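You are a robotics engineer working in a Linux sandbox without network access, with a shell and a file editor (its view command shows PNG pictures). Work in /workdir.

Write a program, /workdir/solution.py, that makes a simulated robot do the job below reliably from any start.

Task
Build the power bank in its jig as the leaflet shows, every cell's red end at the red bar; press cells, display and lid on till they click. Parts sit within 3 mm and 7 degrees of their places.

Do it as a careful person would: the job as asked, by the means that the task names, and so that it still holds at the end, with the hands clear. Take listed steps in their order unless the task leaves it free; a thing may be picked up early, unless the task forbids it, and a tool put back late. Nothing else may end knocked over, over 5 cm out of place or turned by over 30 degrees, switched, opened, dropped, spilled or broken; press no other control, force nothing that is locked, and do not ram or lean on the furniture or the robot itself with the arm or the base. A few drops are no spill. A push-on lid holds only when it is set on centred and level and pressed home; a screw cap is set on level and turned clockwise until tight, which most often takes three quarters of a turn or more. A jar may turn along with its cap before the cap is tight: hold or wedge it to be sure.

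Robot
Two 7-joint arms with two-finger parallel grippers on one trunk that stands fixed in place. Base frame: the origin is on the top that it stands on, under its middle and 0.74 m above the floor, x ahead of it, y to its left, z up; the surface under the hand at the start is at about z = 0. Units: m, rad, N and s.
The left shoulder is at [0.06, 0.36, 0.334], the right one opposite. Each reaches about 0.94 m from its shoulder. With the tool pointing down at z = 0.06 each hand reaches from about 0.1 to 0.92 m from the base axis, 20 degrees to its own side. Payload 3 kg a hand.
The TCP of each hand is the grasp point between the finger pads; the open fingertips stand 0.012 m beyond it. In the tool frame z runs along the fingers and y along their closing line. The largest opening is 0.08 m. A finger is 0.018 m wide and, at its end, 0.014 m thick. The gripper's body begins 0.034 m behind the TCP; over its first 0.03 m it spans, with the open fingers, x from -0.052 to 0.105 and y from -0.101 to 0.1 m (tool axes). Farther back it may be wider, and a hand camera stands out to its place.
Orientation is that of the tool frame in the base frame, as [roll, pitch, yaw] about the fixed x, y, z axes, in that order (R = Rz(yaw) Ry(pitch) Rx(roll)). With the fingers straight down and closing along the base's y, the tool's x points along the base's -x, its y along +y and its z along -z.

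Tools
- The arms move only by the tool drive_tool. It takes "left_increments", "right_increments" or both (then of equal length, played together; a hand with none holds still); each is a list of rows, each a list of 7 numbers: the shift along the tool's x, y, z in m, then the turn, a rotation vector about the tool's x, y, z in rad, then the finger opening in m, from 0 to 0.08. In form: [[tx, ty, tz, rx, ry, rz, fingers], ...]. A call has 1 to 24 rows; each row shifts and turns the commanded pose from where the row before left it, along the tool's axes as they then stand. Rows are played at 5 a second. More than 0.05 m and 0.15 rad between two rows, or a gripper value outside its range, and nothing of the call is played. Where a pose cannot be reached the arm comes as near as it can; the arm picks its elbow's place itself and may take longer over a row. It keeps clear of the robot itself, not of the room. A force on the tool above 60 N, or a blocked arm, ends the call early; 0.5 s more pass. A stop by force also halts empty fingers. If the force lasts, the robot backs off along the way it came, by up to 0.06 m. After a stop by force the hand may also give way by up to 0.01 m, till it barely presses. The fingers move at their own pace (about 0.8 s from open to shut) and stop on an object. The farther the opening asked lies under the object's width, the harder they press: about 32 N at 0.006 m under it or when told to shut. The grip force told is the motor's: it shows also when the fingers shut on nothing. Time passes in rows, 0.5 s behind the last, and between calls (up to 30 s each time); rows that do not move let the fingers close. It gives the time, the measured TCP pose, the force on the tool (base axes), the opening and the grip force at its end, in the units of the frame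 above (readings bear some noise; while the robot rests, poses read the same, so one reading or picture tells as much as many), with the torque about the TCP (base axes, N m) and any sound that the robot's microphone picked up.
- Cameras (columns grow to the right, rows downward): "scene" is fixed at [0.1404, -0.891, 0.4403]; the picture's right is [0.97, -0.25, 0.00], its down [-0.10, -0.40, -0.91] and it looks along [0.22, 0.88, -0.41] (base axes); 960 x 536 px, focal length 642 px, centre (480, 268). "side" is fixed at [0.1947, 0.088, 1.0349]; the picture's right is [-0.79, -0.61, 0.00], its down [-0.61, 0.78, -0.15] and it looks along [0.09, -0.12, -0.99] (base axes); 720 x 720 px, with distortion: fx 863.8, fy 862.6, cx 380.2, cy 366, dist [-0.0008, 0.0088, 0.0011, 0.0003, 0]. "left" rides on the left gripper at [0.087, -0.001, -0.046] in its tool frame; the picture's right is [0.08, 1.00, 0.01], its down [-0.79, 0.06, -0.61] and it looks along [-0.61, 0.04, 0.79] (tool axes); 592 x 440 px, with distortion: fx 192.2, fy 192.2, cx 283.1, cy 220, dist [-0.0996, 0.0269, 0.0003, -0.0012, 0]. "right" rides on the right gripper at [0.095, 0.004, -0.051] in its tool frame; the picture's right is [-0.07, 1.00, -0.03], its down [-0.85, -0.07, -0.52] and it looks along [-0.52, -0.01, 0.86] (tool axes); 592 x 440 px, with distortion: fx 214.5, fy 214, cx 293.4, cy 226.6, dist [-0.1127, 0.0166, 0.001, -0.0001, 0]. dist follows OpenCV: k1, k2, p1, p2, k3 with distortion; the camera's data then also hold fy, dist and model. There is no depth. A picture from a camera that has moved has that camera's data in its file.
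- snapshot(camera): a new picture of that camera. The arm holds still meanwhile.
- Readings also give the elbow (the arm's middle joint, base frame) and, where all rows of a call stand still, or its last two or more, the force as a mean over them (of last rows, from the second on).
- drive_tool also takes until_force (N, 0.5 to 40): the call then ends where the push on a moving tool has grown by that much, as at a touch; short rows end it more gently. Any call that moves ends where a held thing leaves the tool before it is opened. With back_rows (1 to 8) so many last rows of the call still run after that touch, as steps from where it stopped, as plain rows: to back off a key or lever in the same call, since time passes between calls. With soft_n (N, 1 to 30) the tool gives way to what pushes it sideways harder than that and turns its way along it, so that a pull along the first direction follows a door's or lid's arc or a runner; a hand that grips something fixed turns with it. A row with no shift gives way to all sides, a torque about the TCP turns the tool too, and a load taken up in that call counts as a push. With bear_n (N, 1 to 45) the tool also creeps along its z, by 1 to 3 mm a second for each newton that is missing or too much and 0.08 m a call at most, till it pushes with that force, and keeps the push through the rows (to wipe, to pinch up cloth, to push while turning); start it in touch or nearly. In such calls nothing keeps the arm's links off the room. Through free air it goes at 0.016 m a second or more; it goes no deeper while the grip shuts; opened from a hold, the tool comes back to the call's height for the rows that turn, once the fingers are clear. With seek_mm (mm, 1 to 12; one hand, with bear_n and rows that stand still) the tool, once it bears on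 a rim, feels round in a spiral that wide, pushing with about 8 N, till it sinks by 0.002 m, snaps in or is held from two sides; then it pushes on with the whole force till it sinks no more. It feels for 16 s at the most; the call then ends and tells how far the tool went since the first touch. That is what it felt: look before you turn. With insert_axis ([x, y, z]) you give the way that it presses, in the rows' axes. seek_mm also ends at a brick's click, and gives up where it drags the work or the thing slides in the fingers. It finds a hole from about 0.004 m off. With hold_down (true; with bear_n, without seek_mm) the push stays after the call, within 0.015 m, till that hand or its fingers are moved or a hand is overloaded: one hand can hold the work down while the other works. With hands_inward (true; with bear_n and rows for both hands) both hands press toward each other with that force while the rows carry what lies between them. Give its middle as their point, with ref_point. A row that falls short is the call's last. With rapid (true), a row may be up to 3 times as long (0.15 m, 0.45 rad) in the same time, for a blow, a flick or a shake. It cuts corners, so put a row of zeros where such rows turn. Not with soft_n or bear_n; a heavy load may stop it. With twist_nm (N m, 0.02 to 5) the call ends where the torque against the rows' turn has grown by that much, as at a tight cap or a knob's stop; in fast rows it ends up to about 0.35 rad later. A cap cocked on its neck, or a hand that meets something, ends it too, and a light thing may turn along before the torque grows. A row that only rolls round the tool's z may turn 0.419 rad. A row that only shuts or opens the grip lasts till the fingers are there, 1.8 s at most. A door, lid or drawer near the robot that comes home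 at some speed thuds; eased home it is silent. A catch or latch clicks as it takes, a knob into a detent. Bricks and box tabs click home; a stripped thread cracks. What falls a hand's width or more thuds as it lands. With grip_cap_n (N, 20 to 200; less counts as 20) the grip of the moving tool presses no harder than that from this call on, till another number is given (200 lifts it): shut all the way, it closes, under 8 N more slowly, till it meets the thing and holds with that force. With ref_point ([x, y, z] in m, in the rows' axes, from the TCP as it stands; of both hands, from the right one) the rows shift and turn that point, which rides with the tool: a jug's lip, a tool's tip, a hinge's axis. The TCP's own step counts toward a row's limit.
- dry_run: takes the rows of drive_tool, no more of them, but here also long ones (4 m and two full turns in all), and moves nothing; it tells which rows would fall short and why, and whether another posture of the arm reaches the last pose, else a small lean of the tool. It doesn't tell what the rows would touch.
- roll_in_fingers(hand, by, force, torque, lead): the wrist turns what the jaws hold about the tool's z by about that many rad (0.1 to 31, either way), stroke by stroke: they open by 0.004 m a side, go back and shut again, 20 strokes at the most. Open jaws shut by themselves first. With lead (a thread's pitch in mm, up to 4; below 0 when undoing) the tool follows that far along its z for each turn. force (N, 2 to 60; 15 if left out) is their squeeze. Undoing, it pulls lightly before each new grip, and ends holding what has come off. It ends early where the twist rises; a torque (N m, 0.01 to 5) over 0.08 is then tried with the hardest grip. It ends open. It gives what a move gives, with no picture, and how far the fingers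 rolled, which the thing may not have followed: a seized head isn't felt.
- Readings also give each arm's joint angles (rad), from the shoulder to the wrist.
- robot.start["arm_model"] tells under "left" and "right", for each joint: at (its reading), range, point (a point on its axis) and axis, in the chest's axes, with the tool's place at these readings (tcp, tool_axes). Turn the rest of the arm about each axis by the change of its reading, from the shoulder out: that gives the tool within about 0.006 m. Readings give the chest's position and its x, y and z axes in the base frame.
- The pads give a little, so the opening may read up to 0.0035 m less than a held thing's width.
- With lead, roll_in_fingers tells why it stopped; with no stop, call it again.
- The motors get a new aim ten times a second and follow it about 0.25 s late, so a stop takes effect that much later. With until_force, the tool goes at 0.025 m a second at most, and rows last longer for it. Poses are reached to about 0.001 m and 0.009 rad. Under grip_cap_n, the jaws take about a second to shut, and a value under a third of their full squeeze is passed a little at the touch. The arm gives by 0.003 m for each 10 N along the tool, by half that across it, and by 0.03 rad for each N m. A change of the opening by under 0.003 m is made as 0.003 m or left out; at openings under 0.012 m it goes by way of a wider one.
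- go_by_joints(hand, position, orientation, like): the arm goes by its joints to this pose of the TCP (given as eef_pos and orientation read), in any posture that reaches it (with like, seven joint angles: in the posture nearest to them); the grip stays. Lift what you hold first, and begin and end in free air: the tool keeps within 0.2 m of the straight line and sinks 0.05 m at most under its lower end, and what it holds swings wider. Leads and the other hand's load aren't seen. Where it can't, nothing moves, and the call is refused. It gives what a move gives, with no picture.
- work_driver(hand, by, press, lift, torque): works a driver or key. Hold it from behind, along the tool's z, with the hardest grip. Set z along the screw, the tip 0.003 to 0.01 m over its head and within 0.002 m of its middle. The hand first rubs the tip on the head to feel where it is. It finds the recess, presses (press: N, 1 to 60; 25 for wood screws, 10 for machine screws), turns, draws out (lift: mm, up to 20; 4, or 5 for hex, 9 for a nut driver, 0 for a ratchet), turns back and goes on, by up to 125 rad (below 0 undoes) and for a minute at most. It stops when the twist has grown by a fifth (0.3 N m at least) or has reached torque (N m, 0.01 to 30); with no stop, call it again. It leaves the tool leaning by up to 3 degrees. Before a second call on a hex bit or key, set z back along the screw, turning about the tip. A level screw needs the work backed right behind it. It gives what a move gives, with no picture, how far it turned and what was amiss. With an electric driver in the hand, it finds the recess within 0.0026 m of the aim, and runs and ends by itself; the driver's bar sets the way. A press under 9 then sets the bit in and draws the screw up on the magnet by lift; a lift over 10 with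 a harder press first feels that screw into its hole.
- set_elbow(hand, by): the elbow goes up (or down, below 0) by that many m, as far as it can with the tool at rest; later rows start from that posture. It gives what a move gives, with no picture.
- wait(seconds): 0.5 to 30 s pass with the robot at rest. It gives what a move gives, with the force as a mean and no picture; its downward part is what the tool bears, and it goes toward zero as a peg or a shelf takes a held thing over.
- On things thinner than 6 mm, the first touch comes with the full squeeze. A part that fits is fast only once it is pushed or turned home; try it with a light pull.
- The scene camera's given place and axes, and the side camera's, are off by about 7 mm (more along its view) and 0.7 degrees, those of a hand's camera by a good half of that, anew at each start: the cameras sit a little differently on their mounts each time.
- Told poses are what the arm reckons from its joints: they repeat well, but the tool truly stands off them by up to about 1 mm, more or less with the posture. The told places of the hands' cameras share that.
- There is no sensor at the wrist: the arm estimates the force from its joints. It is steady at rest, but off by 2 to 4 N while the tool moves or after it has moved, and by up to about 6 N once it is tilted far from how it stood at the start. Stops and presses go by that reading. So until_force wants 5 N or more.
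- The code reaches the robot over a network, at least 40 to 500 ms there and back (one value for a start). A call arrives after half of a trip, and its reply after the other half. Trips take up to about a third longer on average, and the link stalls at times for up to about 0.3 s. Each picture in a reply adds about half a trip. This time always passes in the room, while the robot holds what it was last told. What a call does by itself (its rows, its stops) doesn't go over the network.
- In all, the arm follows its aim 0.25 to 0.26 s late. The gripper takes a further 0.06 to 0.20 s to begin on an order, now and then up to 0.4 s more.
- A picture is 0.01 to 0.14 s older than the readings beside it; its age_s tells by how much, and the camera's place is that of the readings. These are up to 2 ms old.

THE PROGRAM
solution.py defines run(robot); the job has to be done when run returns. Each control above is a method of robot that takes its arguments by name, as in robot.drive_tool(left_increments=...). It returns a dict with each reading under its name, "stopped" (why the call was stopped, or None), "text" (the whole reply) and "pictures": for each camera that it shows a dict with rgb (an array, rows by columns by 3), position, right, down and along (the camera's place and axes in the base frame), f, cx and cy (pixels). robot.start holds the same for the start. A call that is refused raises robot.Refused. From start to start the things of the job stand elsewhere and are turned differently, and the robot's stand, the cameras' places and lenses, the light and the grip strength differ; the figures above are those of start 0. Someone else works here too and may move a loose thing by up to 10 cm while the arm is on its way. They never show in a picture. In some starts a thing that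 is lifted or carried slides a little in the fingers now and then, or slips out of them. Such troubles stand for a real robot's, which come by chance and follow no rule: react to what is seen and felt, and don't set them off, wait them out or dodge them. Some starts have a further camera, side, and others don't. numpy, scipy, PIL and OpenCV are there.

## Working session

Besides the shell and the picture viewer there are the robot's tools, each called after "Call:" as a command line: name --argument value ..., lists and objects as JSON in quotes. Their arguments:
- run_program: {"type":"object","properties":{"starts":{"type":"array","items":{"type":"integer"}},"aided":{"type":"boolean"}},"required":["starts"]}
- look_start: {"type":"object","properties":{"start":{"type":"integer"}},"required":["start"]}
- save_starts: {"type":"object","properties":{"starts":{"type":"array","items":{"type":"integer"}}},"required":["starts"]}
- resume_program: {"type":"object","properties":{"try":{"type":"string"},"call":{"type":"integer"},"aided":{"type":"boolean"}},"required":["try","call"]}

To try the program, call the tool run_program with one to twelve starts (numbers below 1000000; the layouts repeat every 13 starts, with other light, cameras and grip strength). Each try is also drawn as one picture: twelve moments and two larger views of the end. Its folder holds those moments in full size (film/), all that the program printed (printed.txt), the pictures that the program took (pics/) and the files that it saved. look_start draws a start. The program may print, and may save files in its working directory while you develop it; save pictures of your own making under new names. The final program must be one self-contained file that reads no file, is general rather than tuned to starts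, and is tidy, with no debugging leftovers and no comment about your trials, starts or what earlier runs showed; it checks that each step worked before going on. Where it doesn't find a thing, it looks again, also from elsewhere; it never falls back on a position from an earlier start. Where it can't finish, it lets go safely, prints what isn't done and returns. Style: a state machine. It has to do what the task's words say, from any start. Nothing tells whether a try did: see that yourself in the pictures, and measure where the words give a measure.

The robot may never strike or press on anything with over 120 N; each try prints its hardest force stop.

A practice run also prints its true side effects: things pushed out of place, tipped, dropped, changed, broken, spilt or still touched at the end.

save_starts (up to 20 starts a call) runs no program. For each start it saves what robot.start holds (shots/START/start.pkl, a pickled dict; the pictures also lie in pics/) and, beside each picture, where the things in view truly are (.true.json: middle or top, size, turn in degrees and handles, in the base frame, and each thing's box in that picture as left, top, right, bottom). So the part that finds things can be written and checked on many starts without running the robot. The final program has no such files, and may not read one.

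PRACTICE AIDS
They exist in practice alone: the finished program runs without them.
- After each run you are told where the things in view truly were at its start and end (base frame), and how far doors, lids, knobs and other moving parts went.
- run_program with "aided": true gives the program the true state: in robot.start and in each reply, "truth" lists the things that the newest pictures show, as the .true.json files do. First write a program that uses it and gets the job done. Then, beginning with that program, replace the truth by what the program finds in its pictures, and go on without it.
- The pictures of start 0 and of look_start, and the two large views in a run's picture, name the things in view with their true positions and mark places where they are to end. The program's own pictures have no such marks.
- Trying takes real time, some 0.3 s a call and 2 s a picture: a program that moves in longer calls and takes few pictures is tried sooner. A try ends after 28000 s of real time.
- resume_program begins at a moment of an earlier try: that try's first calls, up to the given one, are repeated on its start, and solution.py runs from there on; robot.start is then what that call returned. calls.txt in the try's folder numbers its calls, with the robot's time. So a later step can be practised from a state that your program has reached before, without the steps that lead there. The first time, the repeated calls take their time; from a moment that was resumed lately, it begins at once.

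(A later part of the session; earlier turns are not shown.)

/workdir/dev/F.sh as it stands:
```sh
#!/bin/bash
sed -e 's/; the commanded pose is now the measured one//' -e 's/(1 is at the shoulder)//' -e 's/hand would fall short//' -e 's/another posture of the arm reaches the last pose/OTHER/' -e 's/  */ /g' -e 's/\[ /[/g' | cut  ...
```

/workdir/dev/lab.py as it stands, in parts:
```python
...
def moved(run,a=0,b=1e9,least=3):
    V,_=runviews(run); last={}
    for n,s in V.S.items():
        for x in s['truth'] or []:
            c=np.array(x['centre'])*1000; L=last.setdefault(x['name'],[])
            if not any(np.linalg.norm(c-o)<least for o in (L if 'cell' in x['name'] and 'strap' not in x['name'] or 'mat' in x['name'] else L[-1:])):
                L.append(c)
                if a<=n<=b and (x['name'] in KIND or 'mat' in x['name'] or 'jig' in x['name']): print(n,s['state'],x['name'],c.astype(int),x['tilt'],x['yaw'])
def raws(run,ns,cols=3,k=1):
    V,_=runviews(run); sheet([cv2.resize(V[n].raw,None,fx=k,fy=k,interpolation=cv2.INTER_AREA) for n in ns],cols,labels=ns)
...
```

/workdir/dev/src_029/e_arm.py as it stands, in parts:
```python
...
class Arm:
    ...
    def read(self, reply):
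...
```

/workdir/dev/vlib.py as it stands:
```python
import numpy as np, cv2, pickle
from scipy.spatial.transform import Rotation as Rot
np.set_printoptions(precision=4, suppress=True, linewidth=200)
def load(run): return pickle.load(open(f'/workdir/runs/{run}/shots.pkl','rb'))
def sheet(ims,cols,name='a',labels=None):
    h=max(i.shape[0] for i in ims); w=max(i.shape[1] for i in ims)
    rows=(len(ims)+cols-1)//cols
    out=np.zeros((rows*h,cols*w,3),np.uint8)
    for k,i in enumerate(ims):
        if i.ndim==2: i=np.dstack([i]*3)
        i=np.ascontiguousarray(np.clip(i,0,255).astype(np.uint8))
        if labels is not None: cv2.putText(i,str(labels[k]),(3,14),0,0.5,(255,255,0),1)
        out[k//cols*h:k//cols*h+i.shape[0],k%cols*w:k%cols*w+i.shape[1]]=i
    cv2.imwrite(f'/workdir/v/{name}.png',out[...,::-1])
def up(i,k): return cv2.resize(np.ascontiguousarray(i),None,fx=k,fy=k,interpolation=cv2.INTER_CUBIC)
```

```bash
cd /workdir/dev && python - <<'E'
exec(open('lab.py').read())
moved('031_start121',150,470)
raws('031_start121',[421,424,427,430],2)
E
cd ..; sed -n "/step 1 /,/step 3/p" runs/031_start121/log.txt | grep -v " dry \|unwind\|recover ->\|search ->\|home \|== step\|make_room ->\|lay_aside ->\|search_widely ->" | dev/F.sh 150 | sed -n '/sabotage/,$p' | head -52
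```

```text
153 bring power bank shell [303   9  32] 0 -91.0
160 check power bank shell [303  10  11] 0 -91.0
198 search red contact bar [456 182   0] 52 -91.0
233 grasp red contact bar [460 182   4] 1 -89.0
233 grasp black contact bar [455 218   4] 0 -91.0
233 grasp round cell [381 220   4] 5 -91.0
233 grasp round cell [379 165   4] 6 -91.0
233 grasp round cell [275 222   4] 7 -91.0
233 grasp round cell [274 167   4] 9 -91.0
240 search red contact bar [470 182  -4] 90 -88.0
276 grasp red contact bar [459 182  -4] 89 -87.0
276 grasp black contact bar [446 218   3] 5 -90.0
276 grasp round cell [372 219   4] 6 -91.0
276 grasp round cell [371 164   4] 6 -91.0
276 grasp round cell [267 220   4] 8 -90.0
276 grasp round cell [266 164   4] 9 -90.0
298 search red contact bar [470 183  -4] 90 -68.0
298 search black contact bar [415 -16  -4] 91 -163.0
298 search round cell [272 164   4] 9 -91.0
338 hand_over red contact bar [380  -6 127] 134 0.0
369 bring red contact bar [340  35  36] 179 89.0
404 check red contact bar [340  35  10] 177 89.0
 [191] sabotage left the tool at [415. 126. 59.]
 !! bring [191] the left arm was stopped: SABOTAGE: the held thing left the tool
 stray red bar [198] within 190: [456.18 182.56 0.64] tilt 50 share 0.97 TRUE [456. 182. 0.] 52 33s
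 stray red bar [210] within 25: [456.14 182.32 0.32] tilt 50 share 0.97 TRUE [456. 182. 0.] 52 33s
 sight [223, 226] [-0.17 0.01 -0.01 0.61 0.02 0.01] [0.97 0.94] foot 3.85
 sight [223, 226, 229] [0.13 0.03 -0.04 -0.09 0.01 0.01] [0.97 0.94 0.9 ] foot 3.85
 approach left grip 14 at -33 cost 1.2 drop 0.0 [457. 218. 7.] [-0. -0.01 -1.58] [-0. 0. -1.58]
 [231] feel [0.22 -0.25 0.05] z 7.16 F [0.2 0.1 0.3] gap 21.10
 !! grasp [233] the fingers didn't close on the red bar
 stray red bar [240] within 190: [470.09 182.97 -4.66] tilt 90 share 0.88 TRUE [470. 182. -4.] 90 62s
 stray red bar [252] within 25: [469.89 182.94 -4.51] tilt 90 share 0.79 TRUE [470. 182. -4.] 90 51s
 sight [266, 269] [0.03 -0.09 0.06 -0. -0.02 -0. ] [0.89 0.86] foot 4.62
 sight [266, 269, 272] [0.08 -0.06 -0.04 -0. 0. -0. ] [0.91 0.85 0.86] foot 4.68
 approach left grip 17 at -58 cost 17.5 drop 0.0 [454. 244. 8.] [-0. 0. -1.54] [-0.79 -0. -3.14]
 [274] feel [0.6 0.05 0.1 ] z 6.96 F [-0.4 0.3 1.1] gap 52.10
 grasp gap-width 1.50 hold [61.64 -9. -11.74 -90. 0.14 0. ]
 bring -> hand_over
 !! hand_over [279] the red bar isn't in the fingers
 stray red bar [298] within 190: [468.93 183.81 -4.59] tilt 90 share 0.56 TRUE [470. 183. -4.] 90 31s
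 stray red bar [310] within 25: [469.36 183.6 -4.78] tilt 90 share 0.50 TRUE [470. 183. -4.] 90 43s
 sight [323, 326] [0.14 -0.81 -1.03 0. -0.24 -0. ] [0.7 0.56] foot 5.07
 sight [323, 326, 329] [-0.02 -0.02 -0.07 0. 0.19 -0. ] [0.73 0.53 0.56] foot 5.09
 approach left grip 17 at 45 cost 4.7 drop 0.0 [453. 228. 8.] [0. 0. -1.19] [-0.79 -0. -0. ]
 [332] feel [0.01 -0.05 0.11] z 7.37 F [0.6 -0.9 0.3] gap 24.50
 grasp gap-width -1.30 hold [47.52 9. -11.34 -90. 0.11 -180. ]
 bring -> hand_over
 [338] TRUTH off [-0.98 -0.59 0.06] tilt 134
 take right grip 2 at -36 cost 2.8 [416.72 -17.06 137.72 0.79 -0.01 0. -0.01]
 [343] TRUTH off [83.86 0.92 102.98] tilt 134
 [345] TRUTH off [84.45 1.43 47.62] tilt 134
 [347] TRUTH off [85.05 -0.17 16.93] tilt 134
 [349] feel [0.28 0.28 0.18] z 137.82 F [-1.1 -0.4 -2.7] gap 14.60
 [351] TRUTH off [84.93 -0.08 3.87] tilt 135
 taken [0.06 -0. -0.13 -0. 0.36 -0. ] gap 1.2 [-1.2 -0.3 -2.8]
 hand_over hold change [85.71 -9. 13.71 90.01 -0.2 0.37]
 [369] TRUTH off [0.1 -0.45 -0.6 ] tilt 179
 bring hold change [0. -0.03 -0. -0. -0. 0.02]
 [374] feel [0.78 0.98 10.5 ] z 35.64 F [0.8 -0.4 1.5] gap 1.20
 [378] TRUTH off [-0.24 -0.56 -0.77] tilt 179
 bring hold change [0. 0.03 0. 0. 0. -0.01]
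 [383] feel [0.14 0.77 10.4 ] z 35.54 F [-0.5 0. 0.4] gap 1.20
 [387] TRUTH off [0.01 0. -0.38] tilt 179
 bring hold change [0. 0.02 -0. 0. -0. 0.03]
 [391] feel [1.05 -0.22 0.1 ] z 25.24 F [1.6 0.5 3.1] gap 1.20
 base [404, 407] [-0.29 0.42 -0.09] 0.93
 verdict True [0.84 0.52] felt True share 0.78
 sight [413, 416] [-0.12 0.59 -2.05 0. 0. -3.74] [0.06 0.05] foot 1.16
 !! approach [416] the black bar isn't where it was
 stray black bar [421] within 190: [368.33 59.73 8.67] tilt 29 share 0.91 TRUE [415. -16. -4.] 91 24s
 stray black bar [433] within 25: [345.2 44.26 13.07] tilt 0 share 0.54 TRUE [415. -16. -4.] 91 24s
 sight [446, 449] [0.28 0.1 1.94 0. 0. -0.04] [0.86 0.2 ] foot 16.27
 !! approach [449] the black bar isn't where it was
```

View /workdir/v/a.png

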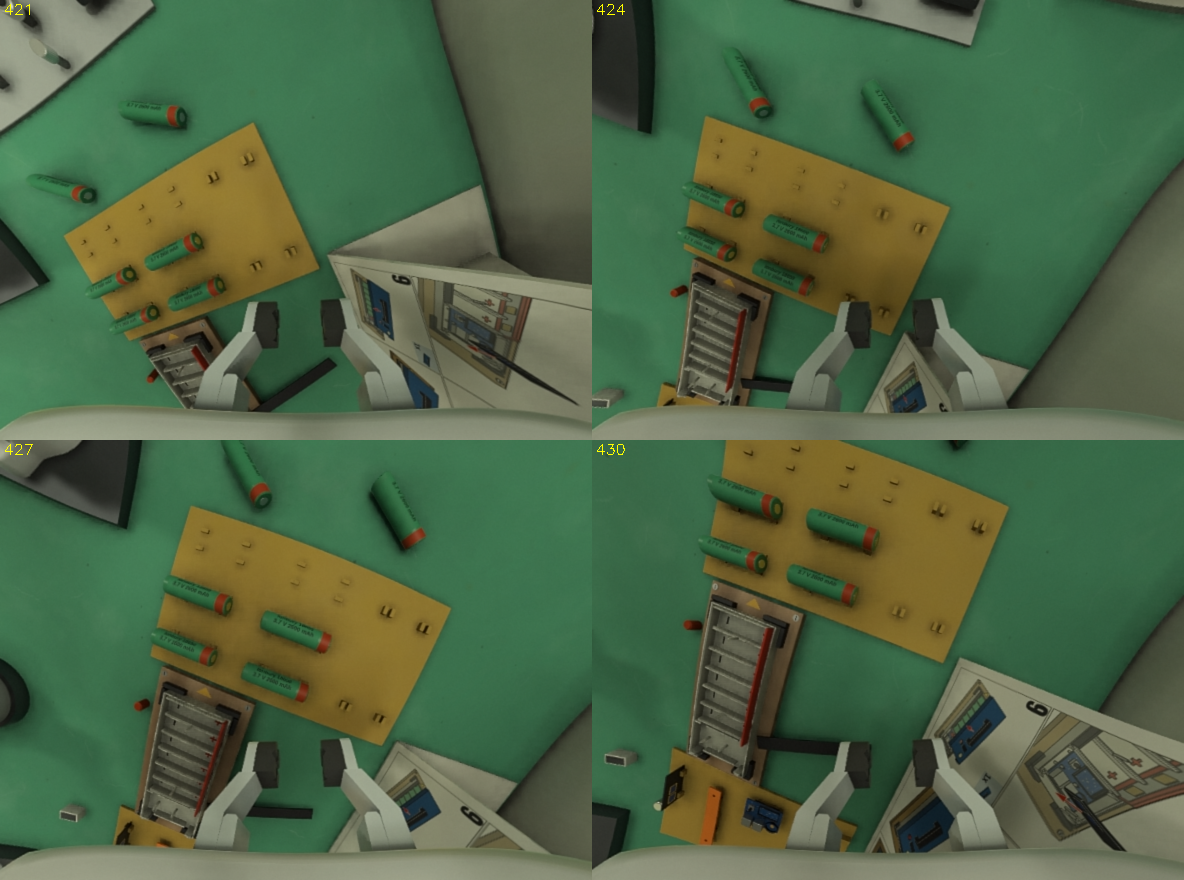

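```bash
cd /workdir && S() { sed -n "/$2/,/SKIP/p" runs/$1/log.txt | grep -v " dry \|unwind\|recover ->\|search ->\|home \|== step\|make_room ->\|lay_aside ->\|search_widely ->\|sight \[.*,.*,\|SABOTAGE\|base \[" | dev/F.sh 140 | sed -n '/sabotage/,$p' | head -$3; }; for r in 111 117; do echo "#### $r"; S 031_start$r 'step 14 ' 22; done; echo "#### 114";  S 031_start114 'step 14 ' 42; echo "#### 118"; S 031_start118 'step 13 ' 32
```

```text
#### 111
 [898] sabotage left the tool at [316. -75. 57.]
 sight [903, 906] [-3.27 -13.9 -6.84 -0. 0. -0.06] [0.71 0.3 ] foot 16.54
 verdict False [14.27 -3.84] felt False share 0.51
 !! check [906] the button sits askew
 stray button [914] within 190: [300.83 -77.77 13.69] tilt 49 share 0.83 TRUE [300. -78. 14.] 50 9s
 stray button [926] within 25: [300.68 -77.75 13.9 ] tilt 49 share 0.89 TRUE [300. -78. 14.] 50 8s
 sight [939, 942] [0.03 0.11 -0.1 1.99 -0.5 1.69] [0.86 0.92] foot 13.79
 approach right grip 17 at 4 cost 5.1 drop 0.0 [299. -71. 30.] [-0.69 -0.23 1.98] [0.03 0.09 -0.02]
 [947] feel [0.44 0.53 0. ] z 29.89 F [-1.1 -0.3 3.3] gap 22.40
 !! grasp [949] the fingers didn't close on the button
 stray button [956] within 190: [302.15 -80.24 13.28] tilt 50 share 0.82 TRUE [302. -81. 13.] 51 9s
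 stray button [968] within 25: [301.96 -80.3 13.16] tilt 52 share 0.88 TRUE [302. -81. 13.] 51 5s
 sight [981, 984] [0.17 -0.12 -0.14 -0.83 -0.25 -0.64] [0.76 0.8 ] foot 13.25
 approach right grip 17 at 5 cost 5.8 drop 0.0 [301. -80. 31.] [-0.01 -0.13 1.57] [-0. -0. 0.18]
 [989] feel [-0.22 0.18 -0.35] z 30.28 F [-0.2 1.5 2.1] gap 23.00
 !! grasp [991] the fingers didn't close on the button
 stray button [998] within 190: [301.32 -79.55 13.02] tilt 59 share 0.84 TRUE [301. -80. 13.] 50 9s
 stray button [1010] within 25: [301.08 -79.57 13.33] tilt 49 share 0.91 TRUE [301. -80. 13.] 50 5s
 sight [1023, 1026] [0.06 0.18 -0.16 2.02 -0.36 1.72] [0.82 0.8 ] foot 13.22
 approach right grip 17 at 4 cost 5.8 drop 0.0 [300. -78. 31.] [-0.09 -0.13 1.75] [-0. -0. 0.91]
 [1031] feel [0.16 0.52 0.13] z 30.98 F [0.2 -0.3 3.2] gap 23.00
 !! grasp [1033] the fingers didn't close on the button
#### 117
 [1357] sabotage left the tool at [290. -122. 62.]
 sight [1362, 1365] [3.5 -7.92 -5.04 -17.92 0.52 -3.32] [0.58 0.5 ] foot 17.65
 verdict False [8.88 -0.44] felt False share 0.56
 !! check [1365] the button sits askew
 stray button [1370] within 190: [293.93 -127.73 26.32] tilt 123 share 0.85 TRUE [294. -127. 26.] 59 10s
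 stray button [1382] within 25: [294.13 -127.09 26.24] tilt 58 share 0.89 TRUE [294. -127. 26.] 59 3s
 sight [1395, 1398] [0.44 -0.18 0.02 -1.48 2.02 -0.97] [0.83 0.85] foot 18.95
 approach right grip 17 at 5 cost 1.5 drop 0.0 [294. -128. 44.] [0.03 0.02 2.88] [0. 0. 2.91]
 [1403] feel [-0.61 0.62 0.13] z 44.19 F [0.1 0.6 -1.8] gap 23.00
 !! grasp [1405] the fingers didn't close on the button
 stray button [1412] within 190: [293.93 -130.1 25.75] tilt 69 share 0.78 TRUE [294. -130. 25.] 71 9s
 stray button [1424] within 25: [293.81 -130.15 25.8 ] tilt 69 share 0.84 TRUE [294. -130. 25.] 71 5s
 sight [1437, 1440] [0.09 -0. 0.4 -0.34 6.17 -0.16] [0.9 0.83] foot 19.18
 approach right grip 16 at 4 cost 1.5 drop 0.0 [294. -131. 43.] [0.03 0. 2.9 ] [0. 0. 2.92]
 [1445] feel [-0.42 -0.05 -0.04] z 42.50 F [2.5 -0.4 -1. ] gap 21.00
 !! grasp [1447] the fingers didn't close on the button
 stray button [1454] within 190: [293.36 -132.26 25.18] tilt 76 share 0.85 TRUE [293. -132. 25.] 73 9s
 stray button [1466] within 25: [293.15 -132.04 25.41] tilt 72 share 0.87 TRUE [293. -132. 25.] 73 4s
 sight [1479, 1482] [0.06 0.24 -0.29 0.91 0.35 0.3 ] [0.93 0.81] foot 18.56
 approach right grip 16 at 4 cost 1.5 drop 0.0 [293. -132. 42.] [-0.01 -0. 0.14] [0. 0. 0.13]
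 [1487] feel [0.1 0.34 -0.07] z 41.80 F [0.9 2.2 0. ] gap 23.00
 !! grasp [1489] the fingers didn't close on the button
#### 114
 [1681] sabotage left the tool at [196. -103. 132.]
 stray button [1690] within 190: None None TRUE [-272. 36. -742.] 90 6s
 stray button [1702] within inf: None None TRUE [-272. 36. -742.] 90 10s
 sight [1749, 1752] [0.62 -0.17 -0.18 0.08 -0.16 0.03] [0.71 0.62] foot 0.00
 approach right grip 14 at 0 cost 4.6 drop 0.0 [394. -29. 26.] [-0. -0. 1.34] [0. -0. -0.06]
 [1758] feel [-0.06 -0.22 0.31] z 26.35 F [0. -0.6 0.5] gap 22.00
 grasp gap-width -0.44 hold [0.22 0. -34.25 -0. -0.18 -180. ]
 bring hold change [-0.07 0.2 -0. 0. 0. -0.13]
 [1766] feel [1.13 0.08 2.75] z 25.90 F [-0.6 -1.5 1. ] gap 13.90
 stray button [1771] within 190: [297.64 68.2 24.38] tilt 90 share 0.55 TRUE [-272. 36. -742.] 90 6s
 stray button [1785] within 25: None None TRUE [-272. 36. -742.] 90 7s
 stray button [1771] within 190: None None TRUE [-272. 36. -742.] 90 6s
 stray button [1799] within inf: None None TRUE [-272. 36. -742.] 90 8s
 !! search_widely [1840] no button is in sight
 sight [1894, 1897] [0.19 0.23 0.25 -0.1 0.07 -0.05] [0.81 0.71] foot 0.00
 approach right grip 14 at 0 cost 0.5 drop 1.3 [379. -381. 22.] [-0. 0. -0.06] [0. -0. 1.34]
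 [1903] feel [-0.76 0.17 0.28] z 22.11 F [0. -1.4 1.3] gap 25.90
 grasp gap-width -0.34 hold [0.76 0. -30. -0. 0.06 180. ]
 bring hold change [-0.14 0.16 -0. -0. 0. -0.05]
 [1911] feel [-0.12 0.11 3.24] z 22.15 F [0.2 -1.1 0.2] gap 14.00
 stray button [1916] within 190: None None TRUE [-272. 36. -742.] 90 1s
 stray button [1928] within inf: None None TRUE [-272. 36. -742.] 90 10s
 !! search_widely [1969] no button is in sight
 sight [2023, 2026] [0.69 0.16 -0.24 -0.03 -0.05 -0.01] [0.69 0.56] foot 0.00
 approach right grip 14 at 0 cost 4.6 drop 0.0 [394. -44. 26.] [0. -0. 1.35] [0. -0. -0.05]
 [2032] feel [-0.1 0.45 0.11] z 26.15 F [0.6 -1.9 0.4] gap 22.10
 grasp gap-width -0.44 hold [-0.33 0. -34.25 -0. 0.07 -180. ]
 bring hold change [-0.13 0.14 -0. 0. 0. -0.24]
 [2040] feel [-1. -0.13 3.05] z 26.20 F [0.2 -0.6 1.3] gap 13.90
 stray button [2045] within 190: None None TRUE [-272. 36. -742.] 90 6s
 stray button [2057] within inf: None None TRUE [-272. 36. -742.] 90 11s
 !! search_widely [2098] no button is in sight
 sight [2153, 2156] [0.11 -0.04 -0.05 0.02 0.05 -0.1 ] [0.75 0.63] foot 0.00
 approach right grip 14 at 0 cost 0.5 drop 1.3 [377. -396. 22.] [0. -0. -0.06] [0. -0. 1.34]
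 [2162] feel [0.23 0.09 -0.63] z 21.20 F [0.7 -1.5 0. ] gap 25.90
 grasp gap-width -0.34 hold [-0.07 -0. -30.69 0. -0.13 180. ]
 bring hold change [0.28 0.15 -0. -0. -0. -0.11]
 [2170] feel [0.41 -0.12 2.73] z 22.32 F [0.4 -1.9 2.8] gap 14.00
 stray button [2175] within 190: None None TRUE [-272. 36. -742.] 90 1s
 stray button [2187] within inf: None None TRUE [-272. 36. -742.] 90 8s
 !! search_widely [2228] no button is in sight
 sight [2282, 2285] [0.58 -0.07 0.27 -0.21 -0.08 -0.13] [0.81 0.76] foot 0.00
#### 118
 [954] sabotage left the tool at [346. -241. 65.]
 stray reflector [973] within 190: [332.58 -224.66 19.65] tilt 18 share 0.64 TRUE [332. -225. 19.] 90 9s
 stray reflector [985] within 25: [331.52 -224.45 19.11] tilt 90 share 0.61 TRUE [332. -225. 19.] 90 10s
 sight [1000, 1003] [-0.19 -0.22 -0.24 0.28 -0. -0. ] [0.75 0.45] foot 18.36
 approach left grip 15 at -3 cost 21.1 drop 0.0 [321. -215. 32.] [-0.02 0.35 -1.52] [-0.78 0.19 -1.64]
 [1009] feel [-0.13 -0.5 -0.19] z 31.60 F [-0.4 -0.4 2.6] gap 49.00
 !! grasp [1011] the fingers didn't close on the reflector
 stray reflector [1020] within 190: [330.53 -223.44 18.78] tilt 90 share 0.69 TRUE [331. -224. 19.] 92 10s
 stray reflector [1032] within 25: [330.62 -223.52 18.95] tilt 90 share 0.63 TRUE [331. -224. 19.] 92 8s
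 sight [1047, 1050] [-0.44 -0.12 -0.51 0.82 -0. -0. ] [0.69 0.58] foot 17.94
 approach left grip 15 at -3 cost 22.7 drop 0.0 [304. -214. 32.] [-0.01 0.17 -1.52] [-0.78 0.19 -1.64]
 [1055] feel [0.17 -0.43 -0.58] z 31.68 F [0.2 0.9 1.3] gap 77.00
 grasp gap-width -1.52 hold [4.48 0. -21.75 -180. -89.08 0. ]
 bring -> hand_over
 [1060] stopped in row 5 (left hand): the held thing left the tool
 !! hand_over [1060] the left arm was stopped: stopped in row 5 (left hand): the held thing left the tool
 stray reflector [1069] within 190: None None TRUE [244. -359. 6.] 90 10s
 [1102] feel [0.2 -0.53 -0.2 ] z 386.23 F [-0.7 -0.1 0. ] gap 19.00
 [1103] feel [-0.01 -0.32 -0.5 ] z 392.32 F [-1. 1.1 1.2] gap 19.00
 [1104] feel [0.28 -0.3 -0.11] z 399.12 F [-0.3 0.2 0.7] gap 19.00
 [1105] feel [0.26 0.01 -0.42] z 405.22 F [0.2 1.7 1.5] gap 19.00
 [1106] feel [0.45 0.43 -0.33] z 411.71 F [-0.2 0.7 -0.2] gap 19.00
 [1107] feel [0.14 0.04 0.16] z 418.61 F [-0.7 0.6 0.5] gap 19.00
 [1108] feel [0.42 -0.54 -0.14] z 424.81 F [-0.7 0.7 0.6] gap 19.00
 [1109] feel [0.03 0.07 -0.45] z 430.90 F [-0.3 0.5 -0.6] gap 19.00
 [1110] feel [0.01 0.19 0.06] z 437.91 F [-0.8 1.3 0.3] gap 19.00
 [1111] feel [-0.17 0. -0.02] z 444.30 F [-0.6 0.9 -0.5] gap 19.00
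 [1112] feel [0.19 -0.09 -0.46] z 450.30 F [0.7 1.1 1.4] gap 19.00
 [1113] feel [-0.33 -0.13 -0.34] z 443.81 F [-0.2 -1.1 1.4] gap 19.00
 [1114] feel [-0.04 -0.02 -0.48] z 450.30 F [0. 0.4 0.3] gap 19.00
 [1115] feel [-0.14 0.44 -0.62] z 443.31 F [-0.6 -0.5 0.6] gap 19.00
 [1116] feel [-0.04 -0.19 -0.69] z 450.10 F [-0.8 1.3 0.4] gap 19.00
```

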